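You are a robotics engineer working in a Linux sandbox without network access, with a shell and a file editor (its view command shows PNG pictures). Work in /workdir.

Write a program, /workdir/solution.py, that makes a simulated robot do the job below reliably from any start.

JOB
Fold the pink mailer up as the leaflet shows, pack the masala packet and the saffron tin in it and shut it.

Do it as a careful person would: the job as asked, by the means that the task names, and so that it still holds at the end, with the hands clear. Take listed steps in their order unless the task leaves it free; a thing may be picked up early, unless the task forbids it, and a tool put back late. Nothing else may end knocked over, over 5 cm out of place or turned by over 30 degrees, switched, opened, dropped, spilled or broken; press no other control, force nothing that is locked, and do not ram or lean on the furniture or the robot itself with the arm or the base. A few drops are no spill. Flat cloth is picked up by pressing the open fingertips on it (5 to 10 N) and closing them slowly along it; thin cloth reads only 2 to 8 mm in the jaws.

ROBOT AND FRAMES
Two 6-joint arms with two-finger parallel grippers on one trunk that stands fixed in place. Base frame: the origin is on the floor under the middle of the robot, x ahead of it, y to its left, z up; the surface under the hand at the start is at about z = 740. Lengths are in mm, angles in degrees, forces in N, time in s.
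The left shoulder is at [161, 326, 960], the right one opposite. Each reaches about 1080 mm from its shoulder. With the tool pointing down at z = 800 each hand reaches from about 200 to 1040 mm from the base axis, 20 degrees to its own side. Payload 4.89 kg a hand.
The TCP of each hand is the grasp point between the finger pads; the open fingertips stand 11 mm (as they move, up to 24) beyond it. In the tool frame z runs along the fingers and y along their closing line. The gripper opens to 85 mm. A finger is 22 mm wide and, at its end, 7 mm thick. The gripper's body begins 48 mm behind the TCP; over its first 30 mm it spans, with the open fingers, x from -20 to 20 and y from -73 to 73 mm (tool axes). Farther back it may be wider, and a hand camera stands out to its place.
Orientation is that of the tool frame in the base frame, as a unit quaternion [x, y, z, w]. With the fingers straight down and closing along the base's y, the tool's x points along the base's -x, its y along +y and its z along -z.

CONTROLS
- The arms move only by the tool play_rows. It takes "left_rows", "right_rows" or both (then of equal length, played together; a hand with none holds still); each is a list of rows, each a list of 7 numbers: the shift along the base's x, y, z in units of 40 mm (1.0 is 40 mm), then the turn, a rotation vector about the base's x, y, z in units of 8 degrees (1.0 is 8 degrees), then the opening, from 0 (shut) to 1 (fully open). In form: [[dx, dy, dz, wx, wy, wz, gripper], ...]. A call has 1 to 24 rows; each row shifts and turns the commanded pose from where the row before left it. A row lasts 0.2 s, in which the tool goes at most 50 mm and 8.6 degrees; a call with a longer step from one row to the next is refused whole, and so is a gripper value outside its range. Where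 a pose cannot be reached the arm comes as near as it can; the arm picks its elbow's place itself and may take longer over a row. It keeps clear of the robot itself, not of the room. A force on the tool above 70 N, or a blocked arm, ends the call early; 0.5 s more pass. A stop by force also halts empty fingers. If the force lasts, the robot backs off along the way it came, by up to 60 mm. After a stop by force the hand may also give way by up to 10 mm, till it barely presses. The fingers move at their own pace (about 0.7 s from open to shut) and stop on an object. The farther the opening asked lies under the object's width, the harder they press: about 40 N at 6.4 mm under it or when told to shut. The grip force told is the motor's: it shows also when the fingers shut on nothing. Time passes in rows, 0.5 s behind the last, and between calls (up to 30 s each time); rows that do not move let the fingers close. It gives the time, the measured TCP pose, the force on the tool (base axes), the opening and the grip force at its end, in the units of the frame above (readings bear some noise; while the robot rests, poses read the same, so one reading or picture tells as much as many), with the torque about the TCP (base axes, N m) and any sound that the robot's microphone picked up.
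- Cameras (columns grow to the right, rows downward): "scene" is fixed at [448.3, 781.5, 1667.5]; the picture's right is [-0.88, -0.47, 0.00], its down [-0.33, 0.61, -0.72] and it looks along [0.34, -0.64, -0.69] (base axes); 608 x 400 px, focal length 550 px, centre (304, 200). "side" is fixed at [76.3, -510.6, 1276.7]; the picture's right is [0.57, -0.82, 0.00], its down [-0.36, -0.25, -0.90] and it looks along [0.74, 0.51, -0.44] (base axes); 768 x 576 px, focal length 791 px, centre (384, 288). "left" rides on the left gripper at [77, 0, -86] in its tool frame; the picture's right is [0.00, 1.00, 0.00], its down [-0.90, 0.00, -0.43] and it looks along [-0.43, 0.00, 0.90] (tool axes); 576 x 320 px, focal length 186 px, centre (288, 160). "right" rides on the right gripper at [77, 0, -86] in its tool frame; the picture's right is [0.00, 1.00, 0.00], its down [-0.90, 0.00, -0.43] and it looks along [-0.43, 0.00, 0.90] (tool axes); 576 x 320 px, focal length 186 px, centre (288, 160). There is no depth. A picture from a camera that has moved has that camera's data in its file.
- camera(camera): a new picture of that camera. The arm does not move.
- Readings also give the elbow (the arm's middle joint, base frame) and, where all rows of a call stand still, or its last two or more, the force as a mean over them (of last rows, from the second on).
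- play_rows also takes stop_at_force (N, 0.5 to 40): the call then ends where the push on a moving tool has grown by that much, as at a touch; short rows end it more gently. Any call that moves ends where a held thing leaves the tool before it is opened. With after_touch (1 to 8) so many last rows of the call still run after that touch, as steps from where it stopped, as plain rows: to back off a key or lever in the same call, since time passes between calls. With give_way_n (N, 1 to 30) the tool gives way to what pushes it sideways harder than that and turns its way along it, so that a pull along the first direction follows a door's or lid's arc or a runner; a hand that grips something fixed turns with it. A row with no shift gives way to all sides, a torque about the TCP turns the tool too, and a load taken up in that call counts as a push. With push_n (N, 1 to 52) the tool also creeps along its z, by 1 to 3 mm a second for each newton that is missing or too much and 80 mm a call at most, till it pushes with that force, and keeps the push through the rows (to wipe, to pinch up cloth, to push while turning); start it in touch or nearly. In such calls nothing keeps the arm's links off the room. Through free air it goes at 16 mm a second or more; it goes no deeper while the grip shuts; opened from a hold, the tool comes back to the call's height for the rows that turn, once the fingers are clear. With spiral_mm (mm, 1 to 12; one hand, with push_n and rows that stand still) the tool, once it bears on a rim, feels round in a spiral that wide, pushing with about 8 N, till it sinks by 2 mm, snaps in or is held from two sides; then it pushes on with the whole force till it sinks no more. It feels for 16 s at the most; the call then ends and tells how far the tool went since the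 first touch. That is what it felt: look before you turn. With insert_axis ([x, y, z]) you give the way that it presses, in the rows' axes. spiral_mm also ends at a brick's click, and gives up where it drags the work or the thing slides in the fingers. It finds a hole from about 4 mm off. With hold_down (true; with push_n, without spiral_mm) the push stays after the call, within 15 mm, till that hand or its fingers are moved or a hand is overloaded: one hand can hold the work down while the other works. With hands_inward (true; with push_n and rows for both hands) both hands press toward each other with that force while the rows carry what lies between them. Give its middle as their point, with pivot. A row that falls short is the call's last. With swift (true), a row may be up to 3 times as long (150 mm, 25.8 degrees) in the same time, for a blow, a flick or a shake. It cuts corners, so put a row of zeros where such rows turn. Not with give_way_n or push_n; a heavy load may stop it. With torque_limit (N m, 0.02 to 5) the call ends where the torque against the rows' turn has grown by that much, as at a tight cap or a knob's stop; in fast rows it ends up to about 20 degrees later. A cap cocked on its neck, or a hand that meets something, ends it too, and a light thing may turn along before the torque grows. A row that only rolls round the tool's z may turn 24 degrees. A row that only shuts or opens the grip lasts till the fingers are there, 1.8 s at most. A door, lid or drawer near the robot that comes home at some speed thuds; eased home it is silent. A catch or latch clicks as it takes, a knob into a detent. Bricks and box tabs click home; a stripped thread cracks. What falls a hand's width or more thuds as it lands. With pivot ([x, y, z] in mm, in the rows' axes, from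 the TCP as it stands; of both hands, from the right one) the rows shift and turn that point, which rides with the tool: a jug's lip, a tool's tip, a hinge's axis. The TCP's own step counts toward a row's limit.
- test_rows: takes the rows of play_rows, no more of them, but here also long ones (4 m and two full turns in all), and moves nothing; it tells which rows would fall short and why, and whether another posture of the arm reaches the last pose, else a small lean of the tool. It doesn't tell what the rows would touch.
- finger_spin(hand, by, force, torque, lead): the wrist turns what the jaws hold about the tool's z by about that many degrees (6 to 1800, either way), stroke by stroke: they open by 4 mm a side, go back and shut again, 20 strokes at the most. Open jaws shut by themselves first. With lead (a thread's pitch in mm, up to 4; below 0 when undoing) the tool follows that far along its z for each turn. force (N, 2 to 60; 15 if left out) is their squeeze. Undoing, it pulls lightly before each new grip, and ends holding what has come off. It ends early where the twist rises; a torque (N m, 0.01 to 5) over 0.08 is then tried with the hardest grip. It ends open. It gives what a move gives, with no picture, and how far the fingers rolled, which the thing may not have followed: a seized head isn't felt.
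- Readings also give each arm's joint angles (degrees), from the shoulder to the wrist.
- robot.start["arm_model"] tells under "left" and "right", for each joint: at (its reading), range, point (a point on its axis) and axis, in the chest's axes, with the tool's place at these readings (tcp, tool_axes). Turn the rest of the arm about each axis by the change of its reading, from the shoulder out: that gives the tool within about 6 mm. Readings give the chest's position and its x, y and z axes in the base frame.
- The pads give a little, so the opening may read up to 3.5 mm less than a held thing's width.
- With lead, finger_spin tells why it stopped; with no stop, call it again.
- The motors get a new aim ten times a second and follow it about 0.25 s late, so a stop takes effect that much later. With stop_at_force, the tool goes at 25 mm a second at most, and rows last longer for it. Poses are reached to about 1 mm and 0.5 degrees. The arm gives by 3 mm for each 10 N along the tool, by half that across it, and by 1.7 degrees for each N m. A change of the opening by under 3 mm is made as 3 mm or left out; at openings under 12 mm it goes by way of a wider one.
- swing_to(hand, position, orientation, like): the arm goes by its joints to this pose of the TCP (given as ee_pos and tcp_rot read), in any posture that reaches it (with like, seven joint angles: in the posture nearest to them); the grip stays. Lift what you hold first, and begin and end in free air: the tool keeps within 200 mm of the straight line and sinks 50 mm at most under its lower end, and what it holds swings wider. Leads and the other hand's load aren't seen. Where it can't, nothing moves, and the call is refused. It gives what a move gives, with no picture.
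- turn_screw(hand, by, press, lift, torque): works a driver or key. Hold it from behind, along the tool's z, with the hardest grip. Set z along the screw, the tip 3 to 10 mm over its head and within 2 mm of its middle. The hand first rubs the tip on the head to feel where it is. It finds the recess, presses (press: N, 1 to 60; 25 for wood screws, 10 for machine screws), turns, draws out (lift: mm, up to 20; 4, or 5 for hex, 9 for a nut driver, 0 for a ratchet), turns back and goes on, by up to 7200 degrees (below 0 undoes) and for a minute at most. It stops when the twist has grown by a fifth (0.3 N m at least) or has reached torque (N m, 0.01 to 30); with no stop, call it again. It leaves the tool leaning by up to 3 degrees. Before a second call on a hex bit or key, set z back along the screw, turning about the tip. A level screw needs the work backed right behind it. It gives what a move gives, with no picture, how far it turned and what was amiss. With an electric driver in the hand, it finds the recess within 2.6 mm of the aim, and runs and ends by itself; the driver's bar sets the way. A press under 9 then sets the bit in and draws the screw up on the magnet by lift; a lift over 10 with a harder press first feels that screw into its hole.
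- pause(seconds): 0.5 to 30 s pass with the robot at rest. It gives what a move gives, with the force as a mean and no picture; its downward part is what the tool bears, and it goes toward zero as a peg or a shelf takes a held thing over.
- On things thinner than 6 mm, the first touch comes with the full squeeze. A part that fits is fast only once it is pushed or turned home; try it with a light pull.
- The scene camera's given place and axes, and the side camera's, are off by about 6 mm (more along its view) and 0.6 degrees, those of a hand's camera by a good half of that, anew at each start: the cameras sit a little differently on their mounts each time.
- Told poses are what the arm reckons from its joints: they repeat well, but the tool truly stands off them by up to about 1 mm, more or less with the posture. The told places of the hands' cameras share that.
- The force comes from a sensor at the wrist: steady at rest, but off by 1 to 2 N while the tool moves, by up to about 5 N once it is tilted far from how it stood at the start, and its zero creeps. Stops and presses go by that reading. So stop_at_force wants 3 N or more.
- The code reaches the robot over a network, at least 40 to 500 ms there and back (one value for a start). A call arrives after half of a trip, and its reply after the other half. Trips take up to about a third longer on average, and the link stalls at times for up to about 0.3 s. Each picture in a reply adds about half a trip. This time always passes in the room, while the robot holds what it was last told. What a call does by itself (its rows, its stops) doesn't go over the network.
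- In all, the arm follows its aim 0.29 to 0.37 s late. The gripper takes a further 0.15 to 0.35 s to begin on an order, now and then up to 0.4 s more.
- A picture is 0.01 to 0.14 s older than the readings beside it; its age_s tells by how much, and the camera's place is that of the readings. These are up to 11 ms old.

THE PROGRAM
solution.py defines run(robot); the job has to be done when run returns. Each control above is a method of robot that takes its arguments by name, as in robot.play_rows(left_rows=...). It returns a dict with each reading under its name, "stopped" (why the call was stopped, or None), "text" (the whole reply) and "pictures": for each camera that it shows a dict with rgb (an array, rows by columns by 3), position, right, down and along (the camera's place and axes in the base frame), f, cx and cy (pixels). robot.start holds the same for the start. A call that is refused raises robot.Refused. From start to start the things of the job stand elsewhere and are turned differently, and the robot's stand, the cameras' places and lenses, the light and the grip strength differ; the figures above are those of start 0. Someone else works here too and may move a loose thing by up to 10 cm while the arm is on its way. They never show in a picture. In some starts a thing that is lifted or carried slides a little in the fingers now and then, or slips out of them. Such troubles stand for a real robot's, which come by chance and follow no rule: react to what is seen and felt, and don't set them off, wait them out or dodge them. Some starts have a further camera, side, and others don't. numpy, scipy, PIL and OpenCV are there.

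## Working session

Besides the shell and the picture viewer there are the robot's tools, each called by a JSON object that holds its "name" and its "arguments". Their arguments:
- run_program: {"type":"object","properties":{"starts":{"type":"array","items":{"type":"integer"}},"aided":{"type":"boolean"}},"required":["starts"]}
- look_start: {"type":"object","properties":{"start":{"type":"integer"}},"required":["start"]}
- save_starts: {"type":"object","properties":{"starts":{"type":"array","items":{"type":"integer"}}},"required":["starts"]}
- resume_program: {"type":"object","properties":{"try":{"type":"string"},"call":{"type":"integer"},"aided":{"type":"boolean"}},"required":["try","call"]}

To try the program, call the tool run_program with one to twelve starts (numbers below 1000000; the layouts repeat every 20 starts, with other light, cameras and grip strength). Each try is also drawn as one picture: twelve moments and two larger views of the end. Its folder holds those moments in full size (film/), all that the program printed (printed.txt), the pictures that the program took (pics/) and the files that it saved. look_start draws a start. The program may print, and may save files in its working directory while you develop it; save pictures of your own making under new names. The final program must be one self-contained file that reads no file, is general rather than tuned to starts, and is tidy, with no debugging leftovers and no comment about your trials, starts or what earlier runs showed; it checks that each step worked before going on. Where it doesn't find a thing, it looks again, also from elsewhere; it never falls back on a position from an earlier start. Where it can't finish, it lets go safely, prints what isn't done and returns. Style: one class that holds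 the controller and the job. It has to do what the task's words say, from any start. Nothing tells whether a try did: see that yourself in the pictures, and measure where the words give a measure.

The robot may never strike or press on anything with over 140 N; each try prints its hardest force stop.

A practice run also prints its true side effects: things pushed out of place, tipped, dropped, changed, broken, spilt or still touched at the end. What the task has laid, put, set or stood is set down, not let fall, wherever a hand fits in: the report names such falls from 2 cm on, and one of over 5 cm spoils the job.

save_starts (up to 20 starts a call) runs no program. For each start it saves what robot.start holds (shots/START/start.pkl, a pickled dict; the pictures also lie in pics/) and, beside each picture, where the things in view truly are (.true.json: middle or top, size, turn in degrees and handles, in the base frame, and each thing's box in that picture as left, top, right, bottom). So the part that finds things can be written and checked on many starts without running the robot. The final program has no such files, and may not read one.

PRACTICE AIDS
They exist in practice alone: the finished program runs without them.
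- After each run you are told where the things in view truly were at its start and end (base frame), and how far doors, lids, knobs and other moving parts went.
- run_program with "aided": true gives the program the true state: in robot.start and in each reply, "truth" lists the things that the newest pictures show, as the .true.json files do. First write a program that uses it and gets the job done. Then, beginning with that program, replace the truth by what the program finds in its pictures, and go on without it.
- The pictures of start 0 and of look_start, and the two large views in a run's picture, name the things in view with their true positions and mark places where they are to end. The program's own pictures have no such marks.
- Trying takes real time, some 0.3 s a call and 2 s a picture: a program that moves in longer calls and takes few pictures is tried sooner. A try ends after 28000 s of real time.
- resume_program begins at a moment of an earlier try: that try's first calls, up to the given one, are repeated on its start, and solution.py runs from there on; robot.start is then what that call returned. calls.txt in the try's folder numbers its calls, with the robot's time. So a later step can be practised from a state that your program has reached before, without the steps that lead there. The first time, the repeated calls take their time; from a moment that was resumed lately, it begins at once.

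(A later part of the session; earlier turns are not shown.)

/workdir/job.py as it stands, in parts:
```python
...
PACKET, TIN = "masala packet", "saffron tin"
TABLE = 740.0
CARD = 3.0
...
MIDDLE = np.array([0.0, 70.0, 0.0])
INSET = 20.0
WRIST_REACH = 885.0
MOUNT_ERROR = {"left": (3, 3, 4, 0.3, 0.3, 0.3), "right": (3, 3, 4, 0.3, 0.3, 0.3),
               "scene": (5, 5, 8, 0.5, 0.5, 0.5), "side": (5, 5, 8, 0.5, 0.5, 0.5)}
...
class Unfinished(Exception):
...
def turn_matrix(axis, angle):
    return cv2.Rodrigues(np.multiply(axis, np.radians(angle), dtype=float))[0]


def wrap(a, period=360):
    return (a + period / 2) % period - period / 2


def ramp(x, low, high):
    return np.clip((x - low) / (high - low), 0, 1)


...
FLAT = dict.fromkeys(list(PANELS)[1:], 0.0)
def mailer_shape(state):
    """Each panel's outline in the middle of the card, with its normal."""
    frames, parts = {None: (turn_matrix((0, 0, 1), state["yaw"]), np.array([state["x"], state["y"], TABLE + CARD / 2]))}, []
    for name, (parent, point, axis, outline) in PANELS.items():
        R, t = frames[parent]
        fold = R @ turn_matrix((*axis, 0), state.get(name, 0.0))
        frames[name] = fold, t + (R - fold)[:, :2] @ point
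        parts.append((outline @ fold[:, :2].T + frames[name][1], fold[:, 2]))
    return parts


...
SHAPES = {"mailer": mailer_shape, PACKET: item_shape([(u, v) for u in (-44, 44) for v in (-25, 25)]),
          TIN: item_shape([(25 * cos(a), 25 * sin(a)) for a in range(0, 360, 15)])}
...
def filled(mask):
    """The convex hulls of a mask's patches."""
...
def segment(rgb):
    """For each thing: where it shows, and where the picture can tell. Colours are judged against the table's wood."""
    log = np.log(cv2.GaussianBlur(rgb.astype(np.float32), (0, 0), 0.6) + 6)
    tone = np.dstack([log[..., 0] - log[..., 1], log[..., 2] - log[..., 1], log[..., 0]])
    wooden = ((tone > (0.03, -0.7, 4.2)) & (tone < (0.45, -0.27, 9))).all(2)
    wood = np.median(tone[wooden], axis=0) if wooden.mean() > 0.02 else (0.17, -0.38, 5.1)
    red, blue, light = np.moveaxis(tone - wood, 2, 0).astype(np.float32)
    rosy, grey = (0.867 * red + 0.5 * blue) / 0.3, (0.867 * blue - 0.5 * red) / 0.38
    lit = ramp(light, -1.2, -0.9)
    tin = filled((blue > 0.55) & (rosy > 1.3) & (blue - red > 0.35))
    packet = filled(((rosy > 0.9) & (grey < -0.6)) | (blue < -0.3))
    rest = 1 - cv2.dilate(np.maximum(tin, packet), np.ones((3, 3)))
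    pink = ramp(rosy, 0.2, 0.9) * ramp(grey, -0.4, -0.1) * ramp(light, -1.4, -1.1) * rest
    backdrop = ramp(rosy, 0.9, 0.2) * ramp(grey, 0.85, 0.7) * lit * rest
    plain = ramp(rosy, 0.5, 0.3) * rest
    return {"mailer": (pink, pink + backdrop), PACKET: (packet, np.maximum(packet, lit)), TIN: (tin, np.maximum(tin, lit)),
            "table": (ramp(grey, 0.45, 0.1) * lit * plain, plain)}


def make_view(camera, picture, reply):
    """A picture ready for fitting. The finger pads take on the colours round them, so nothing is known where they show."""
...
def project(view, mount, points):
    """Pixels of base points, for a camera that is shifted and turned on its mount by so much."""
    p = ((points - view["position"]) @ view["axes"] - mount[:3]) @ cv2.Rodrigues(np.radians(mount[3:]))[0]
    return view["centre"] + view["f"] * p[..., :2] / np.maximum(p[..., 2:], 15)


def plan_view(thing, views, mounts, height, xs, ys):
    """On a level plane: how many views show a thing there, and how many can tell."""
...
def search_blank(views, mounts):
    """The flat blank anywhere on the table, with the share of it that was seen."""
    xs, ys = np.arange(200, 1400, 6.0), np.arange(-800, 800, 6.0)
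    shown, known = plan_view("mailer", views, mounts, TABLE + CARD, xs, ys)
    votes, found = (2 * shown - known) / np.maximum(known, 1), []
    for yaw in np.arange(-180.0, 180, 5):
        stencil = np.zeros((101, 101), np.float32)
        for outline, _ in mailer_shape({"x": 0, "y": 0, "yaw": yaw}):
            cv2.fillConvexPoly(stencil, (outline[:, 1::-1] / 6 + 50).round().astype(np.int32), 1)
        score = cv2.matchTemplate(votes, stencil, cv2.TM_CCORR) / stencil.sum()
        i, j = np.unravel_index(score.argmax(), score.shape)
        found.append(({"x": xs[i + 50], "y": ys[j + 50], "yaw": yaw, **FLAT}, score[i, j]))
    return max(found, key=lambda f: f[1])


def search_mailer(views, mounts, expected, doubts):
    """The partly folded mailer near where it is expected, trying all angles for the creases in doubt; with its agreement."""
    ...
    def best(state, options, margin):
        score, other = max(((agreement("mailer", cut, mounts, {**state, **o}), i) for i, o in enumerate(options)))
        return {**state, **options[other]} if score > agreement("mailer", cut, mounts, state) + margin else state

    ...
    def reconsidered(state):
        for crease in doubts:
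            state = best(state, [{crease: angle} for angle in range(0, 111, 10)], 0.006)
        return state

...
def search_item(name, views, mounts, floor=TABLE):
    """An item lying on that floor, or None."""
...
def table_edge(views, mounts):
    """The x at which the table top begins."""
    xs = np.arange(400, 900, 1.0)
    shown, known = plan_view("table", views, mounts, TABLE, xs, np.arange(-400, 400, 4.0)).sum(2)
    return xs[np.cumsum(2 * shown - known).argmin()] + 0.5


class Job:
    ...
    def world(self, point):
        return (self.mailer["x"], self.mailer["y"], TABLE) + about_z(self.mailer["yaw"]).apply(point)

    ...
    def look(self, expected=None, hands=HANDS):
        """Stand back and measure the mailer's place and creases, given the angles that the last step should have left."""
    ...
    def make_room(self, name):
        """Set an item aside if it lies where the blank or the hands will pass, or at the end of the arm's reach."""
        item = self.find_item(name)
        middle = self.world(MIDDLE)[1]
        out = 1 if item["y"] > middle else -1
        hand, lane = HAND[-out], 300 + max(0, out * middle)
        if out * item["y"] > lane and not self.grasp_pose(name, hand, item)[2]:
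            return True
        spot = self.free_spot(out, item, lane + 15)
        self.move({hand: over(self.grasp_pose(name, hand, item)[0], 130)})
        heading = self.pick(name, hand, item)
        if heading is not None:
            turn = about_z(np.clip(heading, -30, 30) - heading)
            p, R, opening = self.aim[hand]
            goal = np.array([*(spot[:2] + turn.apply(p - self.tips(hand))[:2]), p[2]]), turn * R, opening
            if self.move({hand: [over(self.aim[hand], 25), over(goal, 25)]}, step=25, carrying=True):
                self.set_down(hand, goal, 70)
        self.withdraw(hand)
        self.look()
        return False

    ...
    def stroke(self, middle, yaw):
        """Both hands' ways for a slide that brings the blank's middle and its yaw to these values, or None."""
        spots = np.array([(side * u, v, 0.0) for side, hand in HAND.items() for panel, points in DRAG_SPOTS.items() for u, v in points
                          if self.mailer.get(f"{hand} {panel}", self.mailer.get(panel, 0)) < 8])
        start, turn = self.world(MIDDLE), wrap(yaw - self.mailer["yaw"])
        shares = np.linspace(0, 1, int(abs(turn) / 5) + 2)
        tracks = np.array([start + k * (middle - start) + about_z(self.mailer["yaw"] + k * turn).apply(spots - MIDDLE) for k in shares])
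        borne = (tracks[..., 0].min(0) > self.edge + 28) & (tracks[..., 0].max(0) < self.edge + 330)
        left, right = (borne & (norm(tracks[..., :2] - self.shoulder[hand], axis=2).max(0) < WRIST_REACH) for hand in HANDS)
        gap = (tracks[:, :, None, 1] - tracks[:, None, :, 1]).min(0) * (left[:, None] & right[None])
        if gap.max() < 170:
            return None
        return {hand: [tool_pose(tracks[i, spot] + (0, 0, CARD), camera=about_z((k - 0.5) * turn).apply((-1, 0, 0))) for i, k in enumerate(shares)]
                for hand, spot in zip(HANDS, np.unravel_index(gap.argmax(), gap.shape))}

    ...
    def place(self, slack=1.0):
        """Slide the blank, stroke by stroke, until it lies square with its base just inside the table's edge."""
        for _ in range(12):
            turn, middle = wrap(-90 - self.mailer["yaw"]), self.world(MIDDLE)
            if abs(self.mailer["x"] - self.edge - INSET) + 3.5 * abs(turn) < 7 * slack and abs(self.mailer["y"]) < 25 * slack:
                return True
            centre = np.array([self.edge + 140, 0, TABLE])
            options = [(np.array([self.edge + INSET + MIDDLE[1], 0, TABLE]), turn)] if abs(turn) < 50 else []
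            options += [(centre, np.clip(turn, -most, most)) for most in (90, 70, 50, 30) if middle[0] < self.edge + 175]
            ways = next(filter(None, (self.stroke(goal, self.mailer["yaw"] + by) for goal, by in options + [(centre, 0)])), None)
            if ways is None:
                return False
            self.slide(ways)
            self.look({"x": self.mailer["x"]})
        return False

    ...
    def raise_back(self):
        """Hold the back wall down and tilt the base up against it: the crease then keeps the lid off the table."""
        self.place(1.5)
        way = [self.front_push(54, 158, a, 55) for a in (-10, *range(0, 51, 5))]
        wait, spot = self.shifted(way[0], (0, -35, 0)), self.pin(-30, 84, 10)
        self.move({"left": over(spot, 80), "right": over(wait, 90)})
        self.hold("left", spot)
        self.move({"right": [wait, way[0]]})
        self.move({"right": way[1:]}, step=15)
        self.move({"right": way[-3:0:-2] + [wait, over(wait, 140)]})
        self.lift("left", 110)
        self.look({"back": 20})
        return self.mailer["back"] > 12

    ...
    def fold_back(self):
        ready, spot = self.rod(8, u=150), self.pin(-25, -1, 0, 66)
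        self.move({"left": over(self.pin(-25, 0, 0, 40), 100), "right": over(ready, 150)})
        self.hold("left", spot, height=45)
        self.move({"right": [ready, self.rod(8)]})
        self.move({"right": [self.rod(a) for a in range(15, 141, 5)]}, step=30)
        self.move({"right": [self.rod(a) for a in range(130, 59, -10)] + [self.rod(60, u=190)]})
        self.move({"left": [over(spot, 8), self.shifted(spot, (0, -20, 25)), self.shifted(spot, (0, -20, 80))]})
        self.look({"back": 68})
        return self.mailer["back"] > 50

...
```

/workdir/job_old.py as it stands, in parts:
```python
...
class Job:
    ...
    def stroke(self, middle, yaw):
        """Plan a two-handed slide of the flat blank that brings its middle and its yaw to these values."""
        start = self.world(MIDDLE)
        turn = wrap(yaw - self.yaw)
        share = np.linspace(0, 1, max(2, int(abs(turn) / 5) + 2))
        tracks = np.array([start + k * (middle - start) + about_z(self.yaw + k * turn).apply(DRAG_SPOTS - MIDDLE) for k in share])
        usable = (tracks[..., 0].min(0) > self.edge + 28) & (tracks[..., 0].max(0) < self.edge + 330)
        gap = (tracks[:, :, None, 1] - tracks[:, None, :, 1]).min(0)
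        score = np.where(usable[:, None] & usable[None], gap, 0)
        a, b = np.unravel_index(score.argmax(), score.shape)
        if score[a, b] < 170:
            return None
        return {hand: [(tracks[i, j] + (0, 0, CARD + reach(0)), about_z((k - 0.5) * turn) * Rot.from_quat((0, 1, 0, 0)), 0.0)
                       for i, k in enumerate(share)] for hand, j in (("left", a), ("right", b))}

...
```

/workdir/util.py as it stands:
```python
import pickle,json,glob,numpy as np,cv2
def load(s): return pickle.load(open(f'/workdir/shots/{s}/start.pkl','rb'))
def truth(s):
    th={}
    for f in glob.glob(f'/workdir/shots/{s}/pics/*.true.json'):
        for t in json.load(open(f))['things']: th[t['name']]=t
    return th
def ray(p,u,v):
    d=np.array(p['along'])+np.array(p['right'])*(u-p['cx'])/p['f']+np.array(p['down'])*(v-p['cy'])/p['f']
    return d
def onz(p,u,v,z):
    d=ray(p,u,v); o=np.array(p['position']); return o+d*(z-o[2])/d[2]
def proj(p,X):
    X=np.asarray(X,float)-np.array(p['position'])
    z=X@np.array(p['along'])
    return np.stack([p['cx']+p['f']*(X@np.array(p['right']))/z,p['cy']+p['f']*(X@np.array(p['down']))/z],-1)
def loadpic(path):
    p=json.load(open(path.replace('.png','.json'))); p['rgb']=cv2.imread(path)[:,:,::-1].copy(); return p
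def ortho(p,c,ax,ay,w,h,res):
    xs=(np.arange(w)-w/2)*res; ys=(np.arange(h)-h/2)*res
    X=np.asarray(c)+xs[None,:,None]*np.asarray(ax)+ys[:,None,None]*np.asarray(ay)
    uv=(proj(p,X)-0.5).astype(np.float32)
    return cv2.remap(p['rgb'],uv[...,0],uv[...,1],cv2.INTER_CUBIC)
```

View /workdir/runs/023_start24/film.png

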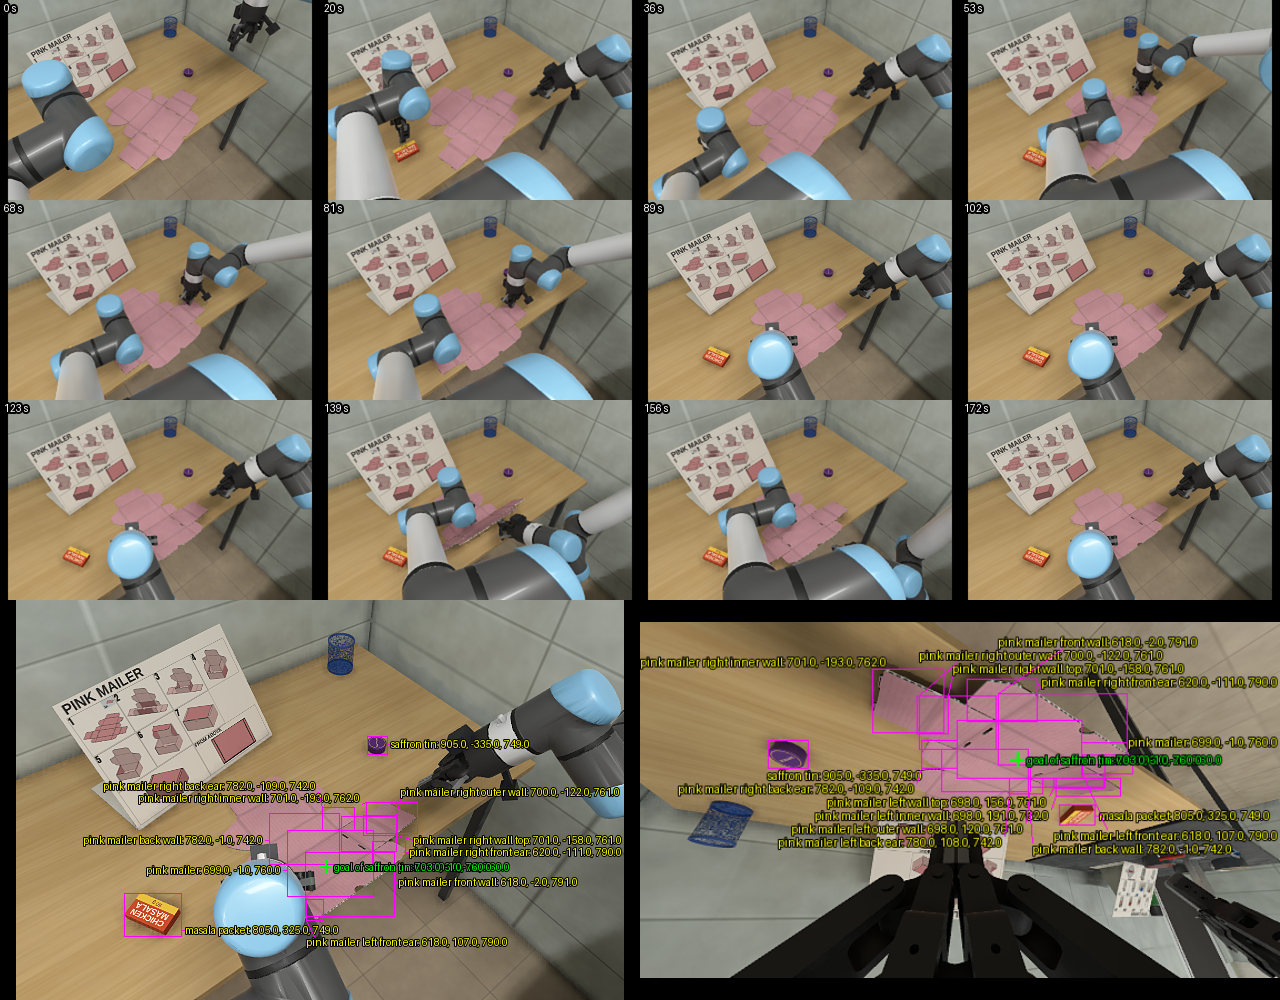

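```bash
cd /workdir && cat vdev.py | head -80; cat shots/4/*.true.json | head -c 600; ls runs/023_start25/pics runs/023_start24/pics | head -60
```

```text
from util import *
from vis import *
import time
np.set_printoptions(precision=1,suppress=True,linewidth=200)
def mkview(c,p,wood=None):
    wood=wood_tone(p['rgb']) if wood is None else wood
    return dict(camera=c,position=np.array(p['position'],float),axes=np.array([p['right'],p['down'],p['along']],float).T,f=p['f'],centre=np.array([p['cx'],p['cy']],float),seen=segment(p['rgb'],wood),rgb=p['rgb'])
def segim(v):
    s=v['seen']; im=np.zeros(v['rgb'].shape,np.float32)
    im+=s['mailer'][0][...,None]*(200,150,255); im+=(s['mailer'][1]-s['mailer'][0])[...,None]*(0,110,0); im+=s['masala packet'][0][...,None]*(0,0,255); im+=s['saffron tin'][0][...,None]*(255,0,0); im+=s['table'][0][...,None]*(0,40,90)
    return np.clip(im,0,255).astype(np.uint8)
def overlay(v,mount,parts,k=2,im=None):
    im=cv2.resize(v['rgb'][:,:,::-1],None,fx=k,fy=k,interpolation=cv2.INTER_CUBIC) if im is None else im
    pos=placed(v,mount)[0]
    for p,n in parts:
        q=project(v,mount,p+n*1.5*np.sign((pos-p[0])@n))*k-0.5
        cv2.polylines(im,[cv2.convexHull((q*16).round().astype(np.int32))],True,(0,255,0),1,cv2.LINE_AA,4)
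    return im
def grid(ims,cols,W=None):
    if W: ims=[cv2.resize(i,(W,int(i.shape[0]*W/i.shape[1])),interpolation=cv2.INTER_AREA) for i in ims]
    w=max(i.shape[1] for i in ims); rows=[]
    for a in range(0,len(ims),cols):
        r=ims[a:a+cols]; h=max(i.shape[0] for i in r); R=np.zeros((h,w*cols,3),np.uint8)
        for j,i in enumerate(r): R[:i.shape[0],j*w:j*w+i.shape[1]]=i
        rows.append(R)
    cv2.imwrite('/workdir/v/s.png',np.vstack(rows))
runs/023_start24/pics:
000_left.json
000_left.png
000_right.json
000_right.png
000_scene.json
000_scene.png
000_side.json
000_side.png
002_left.json
002_left.png
003_right.json
003_right.png
006_left.json
006_left.png
007_right.json
007_right.png
009_scene.json
009_scene.png
010_right.json
010_right.png
011_left.json
011_left.png
012_side.json
012_side.png
016_left.json
016_left.png
032_left.json
032_left.png
033_right.json
033_right.png
034_scene.json
034_scene.png
035_side.json
035_side.png
043_left.json
043_left.png
044_right.json
044_right.png
045_scene.json
045_scene.png
046_side.json
046_side.png
054_left.json
054_left.png
055_right.json
055_right.png
056_scene.json
056_scene.png
057_side.json
057_side.png
065_left.json
065_left.png
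066_right.json
066_right.png
067_scene.json
067_scene.png
068_side.json
068_side.png
076_left.jsoncat: 'shots/4/*.true.json': No such file or directory
```

View /workdir/runs/023_start25/film.png

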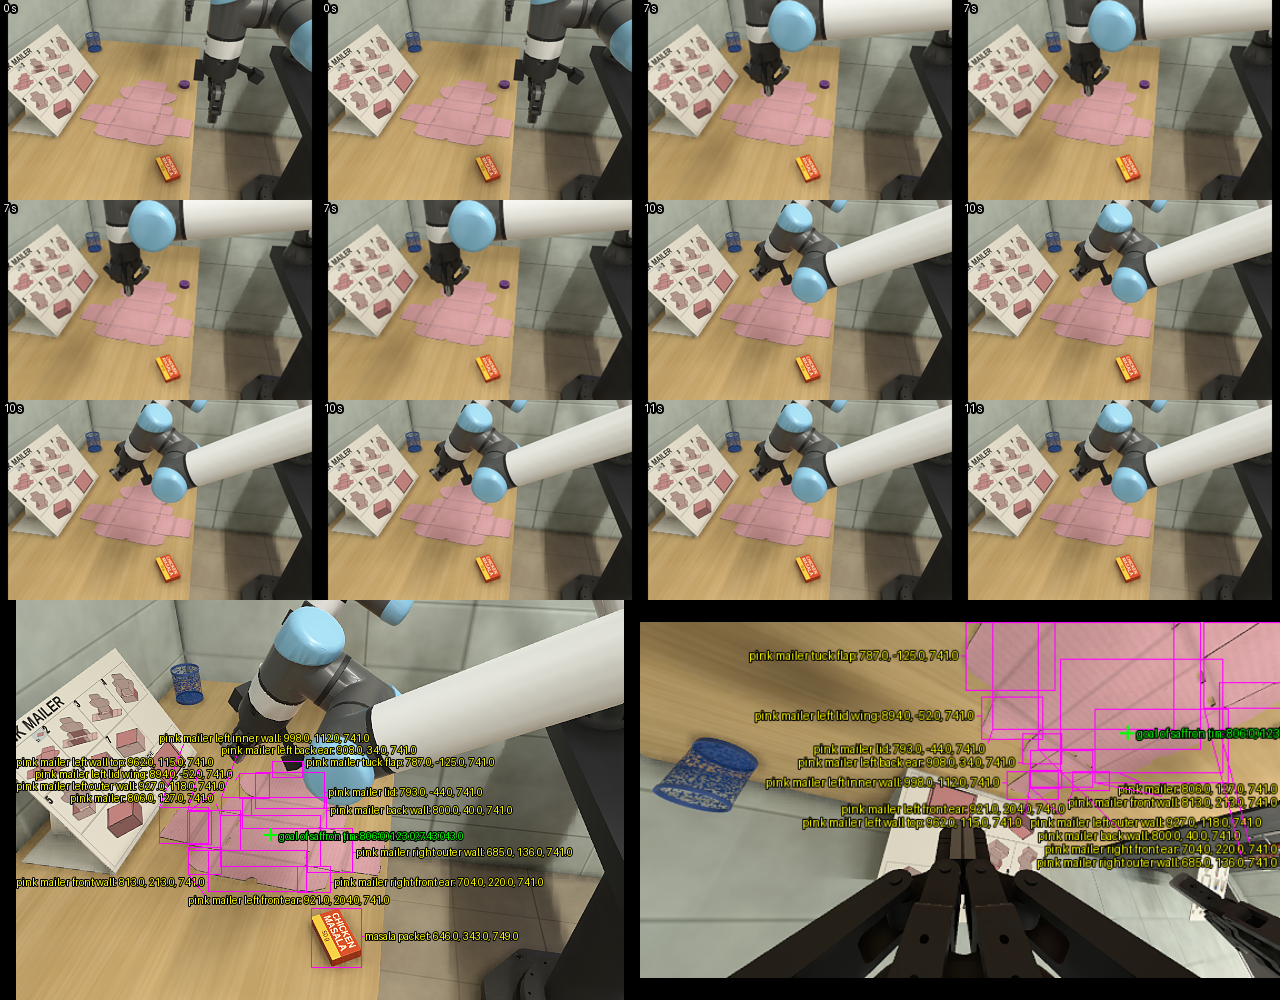

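```bash
cd /workdir && ls shots/4 shots/4/*; python3 - <<'E'
import json,glob
for s in (4,5):
    seen={}
    for f in glob.glob(f'shots/{s}/pics/*.true.json'):
        for t in json.load(open(f)): seen[t['name']]=t
    for n in ('pink mailer','masala packet','saffron tin'): print(s,n,seen[n]['centre'],seen[n]['yaw'])
E
cat > vv.py <<'E'
# offline viewer for dumps
import pickle,glob,sys,importlib,numpy as np,cv2,job
from job import *
np.set_printoptions(precision=1,suppress=True,linewidth=200)
def load(run,n):
    f=glob.glob(f'/workdir/runs/{run}/d/{n:02d}_*.pkl')[0]; return loadf(f)
def loadf(f):
    d=pickle.load(open(f,'rb')); d['views']=[]
    for c,p,r in d['shots']:
        p=dict(p); p['rgb']=cv2.imdecode(p['rgb'],1); v=job.make_view(c,p,r); v['rgb']=p['rgb']; d['views'].append(v)
    return d
def segim(v):
    s=v['seen']; im=np.zeros(v['rgb'].shape,np.float32)
    im+=s['mailer'][0][...,None]*(200,150,255); im+=(s['mailer'][1]-s['mailer'][0])[...,None]*(0,110,0); im+=s['masala packet'][0][...,None]*(0,0,255); im+=s['saffron tin'][0][...,None]*(255,0,0); im+=s['table'][0][...,None]*(0,40,120)
    return np.clip(im,0,255).astype(np.uint8)
def bgr(v): return np.ascontiguousarray(v['rgb'][:,:,::-1])
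def overlay(v,mounts,thing,state,k=1,im=None,col=(0,255,0)):
    im=cv2.resize(bgr(v),None,fx=k,fy=k,interpolation=cv2.INTER_CUBIC) if im is None else im
    for p,n in job.SHAPES[thing](state):
        q=job.project(v,mounts[v['camera']],p+n*1.5*np.sign((v['position']-p[0])@n))*k-0.5
        cv2.polylines(im,[cv2.convexHull((q*16).round().astype(np.int32))],True,col,1,cv2.LINE_AA,4)
    return im
def grid(ims,cols,W=None,name='s'):
    if W: ims=[cv2.resize(i,(W,int(i.shape[0]*W/i.shape[1])),interpolation=cv2.INTER_AREA) for i in ims]
    w=max(i.shape[1] for i in ims); rows=[]
    for a in range(0,len(ims),cols):
        r=ims[a:a+cols]; h=max(i.shape[0] for i in r); R=np.zeros((h,w*cols,3),np.uint8)
        for j,i in enumerate(r): R[:i.shape[0],j*w:j*w+i.shape[1]]=i
        rows.append(R)
    cv2.imwrite(f'/workdir/v/{name}.png',np.vstack(rows))
E
python3 - <<'E'
from vv import *
ims=[]
for r in ('023_start25','023_start24'):
    d=load(r,1)
    for v in d['views'][:4]: ims+=[bgr(v),segim(v)]
grid(ims,4,400)
E
```

```text
shots/4/start.pkl

shots/4:
pics
start.pkl

shots/4/pics:
000_left.json
000_left.png
000_left.true.json
000_right.json
000_right.png
000_right.true.json
000_scene.json
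000_scene.png
000_scene.true.json
000_side.json
000_side.png
000_side.true.jsonTraceback (most recent call last):
  File "<stdin>", line 5, in <module>
TypeError: string indices must be integers, not 'str'
```

View /workdir/v/s.png

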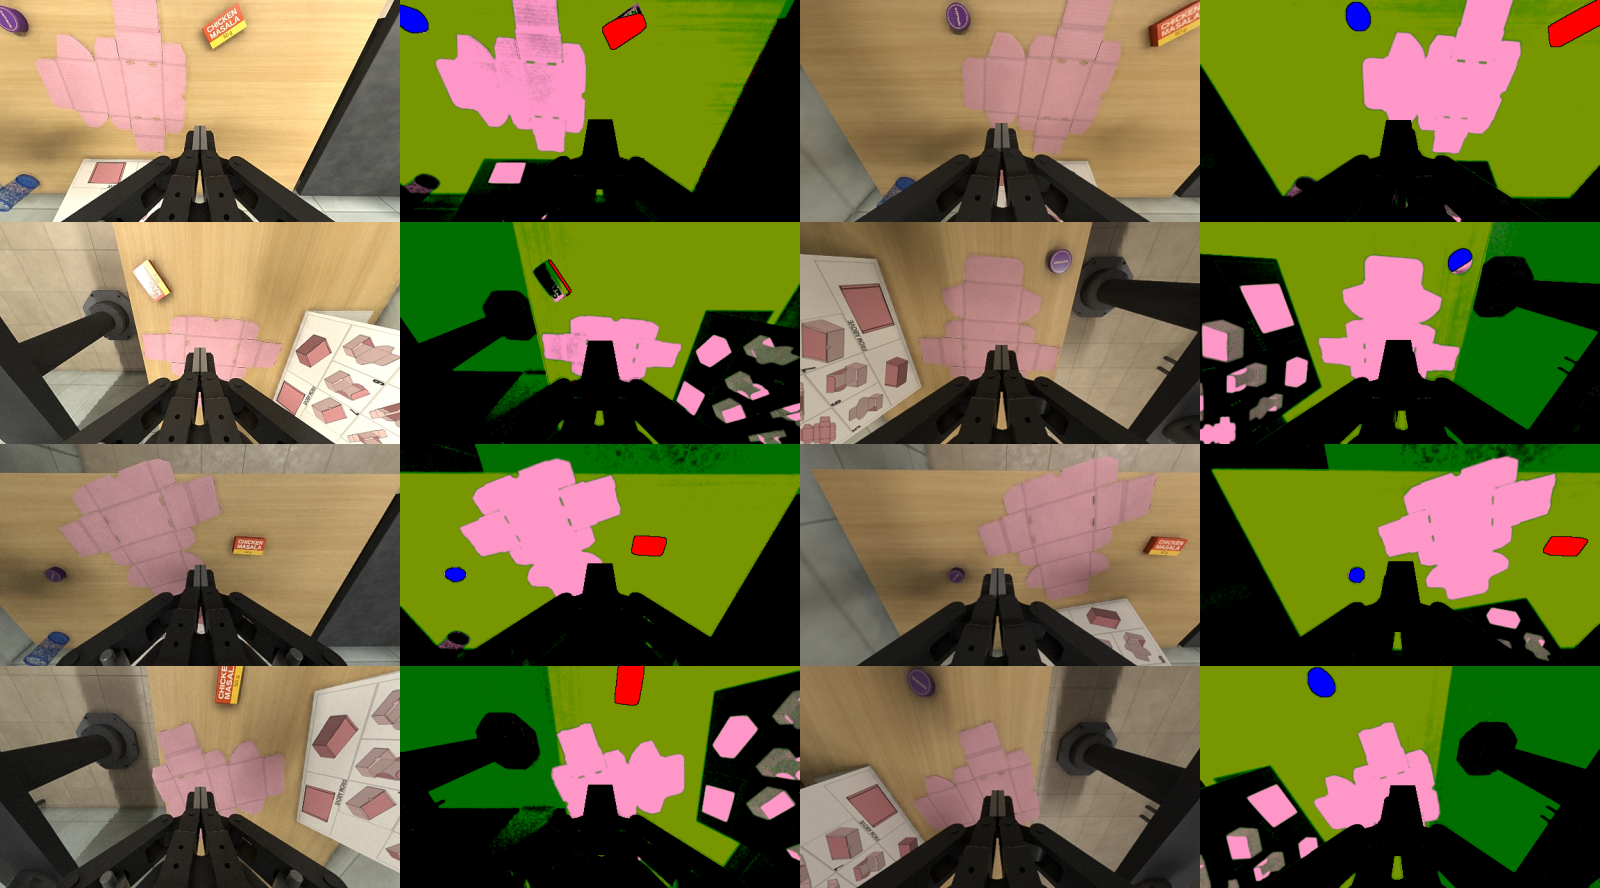

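```bash
cd /workdir && python3 - <<'E'
import json,glob
for s in (4,5):
    seen={}
    for f in glob.glob(f'shots/{s}/pics/*.true.json'):
        j=json.load(open(f))
        for t in (j['things'] if 'things' in j else list(j.values())[0]): seen[t['name']]=t
    for n in ('pink mailer','masala packet','saffron tin'): print(s,n,seen[n])
E
```

```text
4 pink mailer {'name': 'pink mailer', 'centre': [734.0, -31.0, 741.0], 'size': [176.0, 108.0, 3.0], 'yaw': -73.0, 'tilt': 0, 'foot_top_z': [740.0, 743.0], 'box': [101, 89, 217, 171]}
4 masala packet {'name': 'masala packet', 'centre': [805.0, 284.0, 749.0], 'size': [88.0, 50.0, 19.0], 'yaw': 86.0, 'tilt': 0, 'foot_top_z': [740.0, 759.0], 'box': [305, 155, 354, 184]}
4 saffron tin {'name': 'saffron tin', 'centre': [905.0, -335.0, 749.0], 'size': [50.0, 50.0, 19.0], 'yaw': -39.0, 'tilt': 0, 'foot_top_z': [740.0, 759.0], 'box': [27, 197, 63, 220]}
5 pink mailer {'name': 'pink mailer', 'centre': [806.0, 127.0, 741.0], 'size': [176.0, 108.0, 3.0], 'yaw': 176.0, 'tilt': 0, 'foot_top_z': [740.0, 743.0], 'box': [168, 166, 230, 236]}
5 masala packet {'name': 'masala packet', 'centre': [646.0, 343.0, 749.0], 'size': [88.0, 50.0, 19.0], 'yaw': 122.0, 'tilt': 0, 'foot_top_z': [740.0, 759.0], 'box': [277, 106, 337, 158]}
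5 saffron tin {'name': 'saffron tin', 'centre': [632.0, -144.0, 749.0], 'size': [50.0, 50.0, 19.0], 'yaw': 7.0, 'tilt': 0, 'foot_top_z': [740.0, 759.0], 'box': [0, 110, 44, 141]}
```

```bash
cd /workdir && python3 - <<'E'
from vv import *
d=load('023_start25',1)
def tones(rgb):
    log = np.log(cv2.GaussianBlur(rgb.astype(np.float32), (0, 0), 0.6) + 6)
    tone = np.dstack([log[..., 0] - log[..., 1], log[..., 2] - log[..., 1], log[..., 0]])
    wooden = ((tone > (0.03, -0.7, 4.2)) & (tone < (0.45, -0.27, 9))).all(2)
    wood = np.median(tone[wooden], axis=0)
    red, blue, light = np.moveaxis(tone - wood, 2, 0)
    return red,blue,light,(0.867 * red + 0.5 * blue) / 0.3, (0.867 * blue - 0.5 * red) / 0.38,wood
np.set_printoptions(precision=2)
v=d['views'][3]; r,b,l,ro,g,w=tones(v['rgb']); print(w)
for y in range(38,78,4): print(y,np.array([r[y,375],b[y,375],l[y,375],ro[y,375],g[y,375]]))
print('pink',[np.array([r[y,x],b[y,x],l[y,x],ro[y,x],g[y,x]]) for y,x in((70,280),(110,250),(190,200))])
print('white',[np.array([r[y,x],b[y,x],l[y,x],ro[y,x],g[y,x]]) for y,x in((70,20),(170,120))])
v=d['views'][2]; r,b,l,ro,g,w=tones(v['rgb']); print(w)
for x in range(200,240,4): print(x,v['rgb'][82,x],np.array([r[82,x],b[82,x],l[82,x],ro[82,x],g[82,x]]))
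grid([cv2.resize(bgr(d['views'][3])[20:100,330:420],None,fx=5,fy=5),cv2.resize(bgr(d['views'][2])[40:120,180:270],None,fx=5,fy=5)],2)
E
```

```text
[ 0.2  -0.42  5.07]
38 [ 0.02  0.25 -0.28  0.48  0.54]
42 [ 0.07  0.56 -0.06  1.13  1.19]
46 [ 0.15  0.88 -0.39  1.9   1.81]
50 [ 0.11  0.83 -0.36  1.7   1.76]
54 [ 0.08  0.76 -0.3   1.49  1.62]
58 [-0.01  0.45  0.06  0.72  1.05]
62 [-0.    0.66 -0.16  1.09  1.52]
66 [-0.04  0.61 -0.09  0.9   1.45]
70 [-0.07  0.49  0.09  0.62  1.2 ]
74 [-0.01  0.32 -0.13  0.51  0.75]
pink [array([0.12, 0.41, 0.14, 1.04, 0.78], dtype=float32), array([0.12, 0.41, 0.13, 1.04, 0.76], dtype=float32), array([0.12, 0.4 , 0.11, 1.01, 0.75], dtype=float32)]
white [array([-0.13,  0.3 ,  0.11,  0.14,  0.86], dtype=float32), array([-0.13,  0.31,  0.2 ,  0.14,  0.88], dtype=float32)]
[ 0.19 -0.4   5.42]
200 [255 252 248] [-0.18  0.38  0.14  0.12  1.1 ]
204 [255 255 255] [-0.19  0.4   0.14  0.13  1.15]
208 [255 255 255] [-0.18  0.4   0.14  0.13  1.15]
212 [255 254 247] [-0.18  0.37  0.14  0.1   1.09]
216 [255 255 244] [-0.17  0.35  0.13  0.11  1.03]
220 [240 204 178] [-0.05  0.27  0.08  0.31  0.67]
224 [241 225 169] [-0.14  0.12  0.08 -0.2   0.46]
228 [255 253 177] [-0.17  0.04  0.13 -0.41  0.32]
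232 [109  59   0] [ 0.15 -0.36 -0.39 -0.18 -1.03]
236 [130  96  63] [ 0.12  0.01 -0.48  0.35 -0.14]
```

View /workdir/v/s.png

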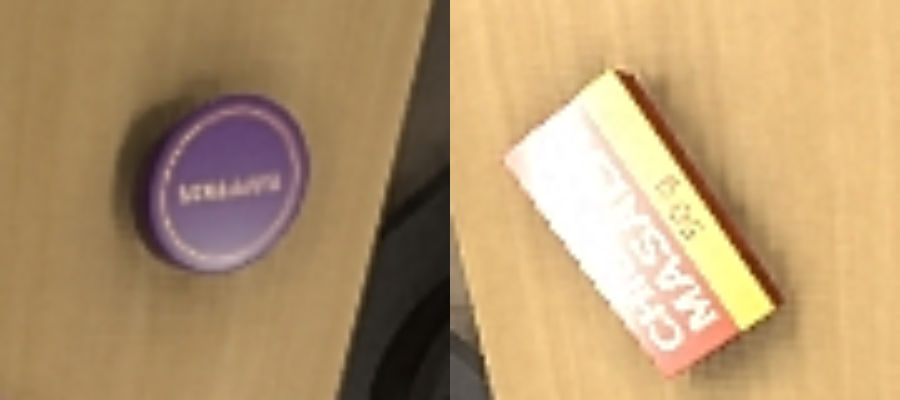

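```bash
cd /workdir && python3 - <<'E'
s=open('job.py').read()
def rep(a,b,n=1):
    global s
    assert s.count(a)>=1,a
    s=s.replace(a,b)
rep('''    tin = filled((blue > 0.55) & (rosy > 1.3) & (blue - red > 0.35))
''','''    tin = filled((rosy > 0.7) & (grey > 1.25))
''')
rep('''    plain = ramp(rosy, 0.5, 0.3) * rest
    return {"mailer": (pink, pink + backdrop), PACKET: (packet, np.maximum(packet, lit)), TIN: (tin, np.maximum(tin, lit)),
            "table": (ramp(grey, 0.45, 0.1) * lit * plain, plain)}
''','''    plain = ramp(rosy, 0.5, 0.3) * lit * rest
    not_glaring = np.maximum(1 - rest, np.maximum(pink, backdrop))
    return {"mailer": (pink, pink + backdrop), PACKET: (packet, not_glaring), TIN: (tin, not_glaring),
            "table": (ramp(grey, 0.45, 0.1) * plain, plain)}
''')
rep('''    shown, known = plan_view("table", views, mounts, TABLE, xs, np.arange(-400, 400, 4.0)).sum(2)
    return xs[np.cumsum(2 * shown - known).argmin()] + 0.5
''','''    shown, known = plan_view("table", views, mounts, TABLE, xs, np.arange(-400, 400, 4.0)).sum(2)
    rise = np.convolve(shown / (known + 1), np.repeat((1, -1), 30), "valid")
    return xs[rise.argmax()] + 29.5
''')
rep('''    frames, parts = {None: (turn_matrix((0, 0, 1), state["yaw"]), np.array([state["x"], state["y"], TABLE + CARD / 2]))}, []
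''','''    """TIPPED"""
    level = turn_matrix((0, 0, 1), state["yaw"])
    tipped = level @ turn_matrix((-1, 0, 0), state["back"] * state["tipped"])
    frames, parts = {None: (tipped, (state["x"], state["y"], TABLE + CARD / 2) + (level - tipped)[:, 1] * 54)}, []
''')
rep('''    """Each panel's outline in the middle of the card, with its normal."""
    """TIPPED"""
''','''    """Each panel's outline in the middle of the card, with its normal. A tipped blank rests on its back wall and lid."""
''')
rep('''mailer_shape({"x": 0, "y": 0, "yaw": yaw})''','''mailer_shape({"x": 0, "y": 0, "yaw": yaw, "tipped": 0, **FLAT})''')
rep('''"yaw": yaw, **FLAT}, score[i, j]''','''"yaw": yaw, "tipped": 0, **FLAT}, score[i, j]''')
rep('''state.get(name, 0.0))''','''state.get(name, 0.0))''')
rep('''            state = best(state, [{crease: angle} for angle in range(0, 111, 10)], 0.006)
''','''            poises = (0, 1) if crease == "back" and state["front"] < 30 else (state["tipped"],)
            state = best(state, [{crease: angle, "tipped": poise} for angle in range(0, 111, 10) for poise in poises], 0.006)
''')
rep('''self.look({"back": 20})''','''self.look({"back": 18, "tipped": 1})''')
rep('''self.look({"back": 68})''','''self.look({"back": 68, "tipped": 0})''')
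rep('''        start, turn = self.world(MIDDLE), wrap(yaw - self.mailer["yaw"])
''','''        start = self.world(MIDDLE)
        middle, turn = start + (middle - start) * (OVERSHOOT + 3 / (1 + norm(middle - start))), OVERSHOOT * wrap(yaw - self.mailer["yaw"])
''')
rep('''INSET = 20.0
''','''INSET = 20.0
OVERSHOOT = 1.3
''')
rep('''self.look({"x": self.mailer["x"]})''','''self.look()''')
open('job.py','w').write(s)
E
python3 - <<'E'
from vv import *
for r in ('023_start25','023_start24'):
    d=load(r,1); V=d['views']
    print(table_edge(V[2:4],d['mounts']),table_edge(V[:2],d['mounts']),table_edge(V[:4],d['mounts']),table_edge(V[2:3],d['mounts']),table_edge(V[3:4],d['mounts']))
    for n in (PACKET,TIN):
        t=d['th'][n]
        for i,v in enumerate([[v] for v in V]+[V]):
            e=search_item(n,v,d['mounts']); print(n[:3],i,v[0]['camera'],e and np.array([e['x']-t['centre'][0],e['y']-t['centre'][1],wrap(e['yaw']-t['yaw'],180)*(n==PACKET)]),end='; ')
        print()
import time
for n in (8,9,10):
    d=load('023_start24',n); b={**d['before'],'tipped':0} if n==8 else st
    t=time.time(); st,sc=search_mailer(d['views'],d['mounts'],{**b,'back':18,'tipped':1},['back']); print({k:round(float(v),1) for k,v in st.items() if abs(v)>2 or k=='tipped'},sc,time.time()-t,d['truth']['back'],d['truth']['x'])
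    st2,sc=search_mailer(d['views'],d['mounts'],{**b,'back':68,'tipped':0},['back']); print(' ',{k:round(float(v),1) for k,v in st2.items() if abs(v)>2 or k=='tipped'},sc)
E
```

```text
568.5 591.5 569.5 568.5 571.5
mas 0 left [ 1.8  0.3 -1. ]; mas 1 right [-0.4  1.8 -1.1]; mas 2 left None; mas 3 right None; mas 4 scene [-0.1 -1.6 -0.9]; mas 5 right None; mas 6 left None; mas 7 side [ 0.6  0.3 -0.8]; mas 8 left [ 0.5 -0.3 -0.7]; 
saf 0 left [-2. -4. -0.]; saf 1 right [-1.6  0.2 -0. ]; saf 2 left None; saf 3 right [-1.5  2.6 -0. ]; saf 4 scene None; saf 5 right None; saf 6 left None; saf 7 side [ 4.6 -4.2 -0. ]; saf 8 left [-2.8 -1.9 -0. ]; 
624.5 623.5 623.5 622.5 625.5
mas 0 left [ 1.  -1.   0.5]; mas 1 right [-0.2 -3.2  0.6]; mas 2 left [ 0.4 -1.8  0.5]; mas 3 right None; mas 4 scene [ 0.9 -2.2 -0.1]; mas 5 right [ -5.5 -15.8  -3.7]; mas 6 left [ 0.3 -0.9  0.5]; mas 7 side [ -1.1  -4.4 -40.3]; mas 8 left [ 0.7 -1.6  0.7]; 
saf 0 left [5.2 6.2 0. ]; saf 1 right [7.  4.9 0. ]; saf 2 left None; saf 3 right [1.2 0.3 0. ]; saf 4 scene [ 5.4 -2.2  0. ]; saf 5 right [10.2  0.5  0. ]; saf 6 left [ 7.8 -2.2  0. ]; saf 7 side [ 2.4 -3.1  0. ]; saf 8 left [ 7.1 -0.5  0. ]; 
{'x': 695.7, 'y': -2.6, 'yaw': -89.1, 'back': 16.7, 'tipped': 1.0} 0.9725183 1.2234032154083252 17.0 697.0
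  {'x': 695.7, 'y': -2.6, 'yaw': -89.1, 'back': 16.8, 'tipped': 1.0} 0.9725726
{'x': 696.4, 'y': -2.5, 'yaw': -89.1, 'back': 18.7, 'tipped': 1.0} 0.9727532 0.9750759601593018 18.9 698.0
  {'x': 696.4, 'y': -2.5, 'yaw': -89.1, 'back': 18.7, 'tipped': 1.0} 0.9727904
{'x': 697.0, 'y': -2.7, 'yaw': -89.1, 'back': 19.7, 'tipped': 1.0} 0.9720282 0.9926073551177979 19.9 699.0
  {'x': 697.0, 'y': -2.7, 'yaw': -89.1, 'back': 19.7, 'tipped': 1.0} 0.972089
```

```bash
cd /workdir && cat >> vv.py <<'E'
def crop(v,mounts,name,st,r=55,S=200,est=None):
    c=np.array([st['x'],st['y'],st['z']+10]); p=job.project(v,mounts[v['camera']],c[None])[0]; R=r*v['f']/np.linalg.norm(c-v['position']); k=S/(2*R)
    M=np.array([[k,0,S/2-k*p[0]+k/2-.5],[0,k,S/2-k*p[1]+k/2-.5]])
    a=cv2.warpAffine(bgr(v),M,(S,S),flags=cv2.INTER_CUBIC); sh,kn=v['seen'][name]
    b=cv2.warpAffine((np.dstack([sh,kn*.5,sh])*255).astype(np.uint8),M,(S,S),flags=cv2.INTER_NEAREST)
    for s_,col in ((st,(0,255,0)),(est,(255,255,0))):
        if s_:
            q=(job.project(v,mounts[v['camera']],job.SHAPES[name](s_)[0][0])-p)*k+S/2-.5
            for im in (a,b): cv2.polylines(im,[cv2.convexHull((q*16).astype(np.int32))],True,col,1,cv2.LINE_AA,4)
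    return np.vstack([a,b])
def tst(t): return dict(x=t['centre'][0],y=t['centre'][1],z=t['centre'][2]-9,yaw=t['yaw'])
E
python3 - <<'E'
from vv import *
ims=[]
for r in ('023_start24','023_start25'):
    d=load(r,1); V=d['views']
    ims+=[crop(v,d['mounts'],TIN,tst(d['th'][TIN])) for v in V]
grid(ims,8)
E
```

```text
(no output)
```

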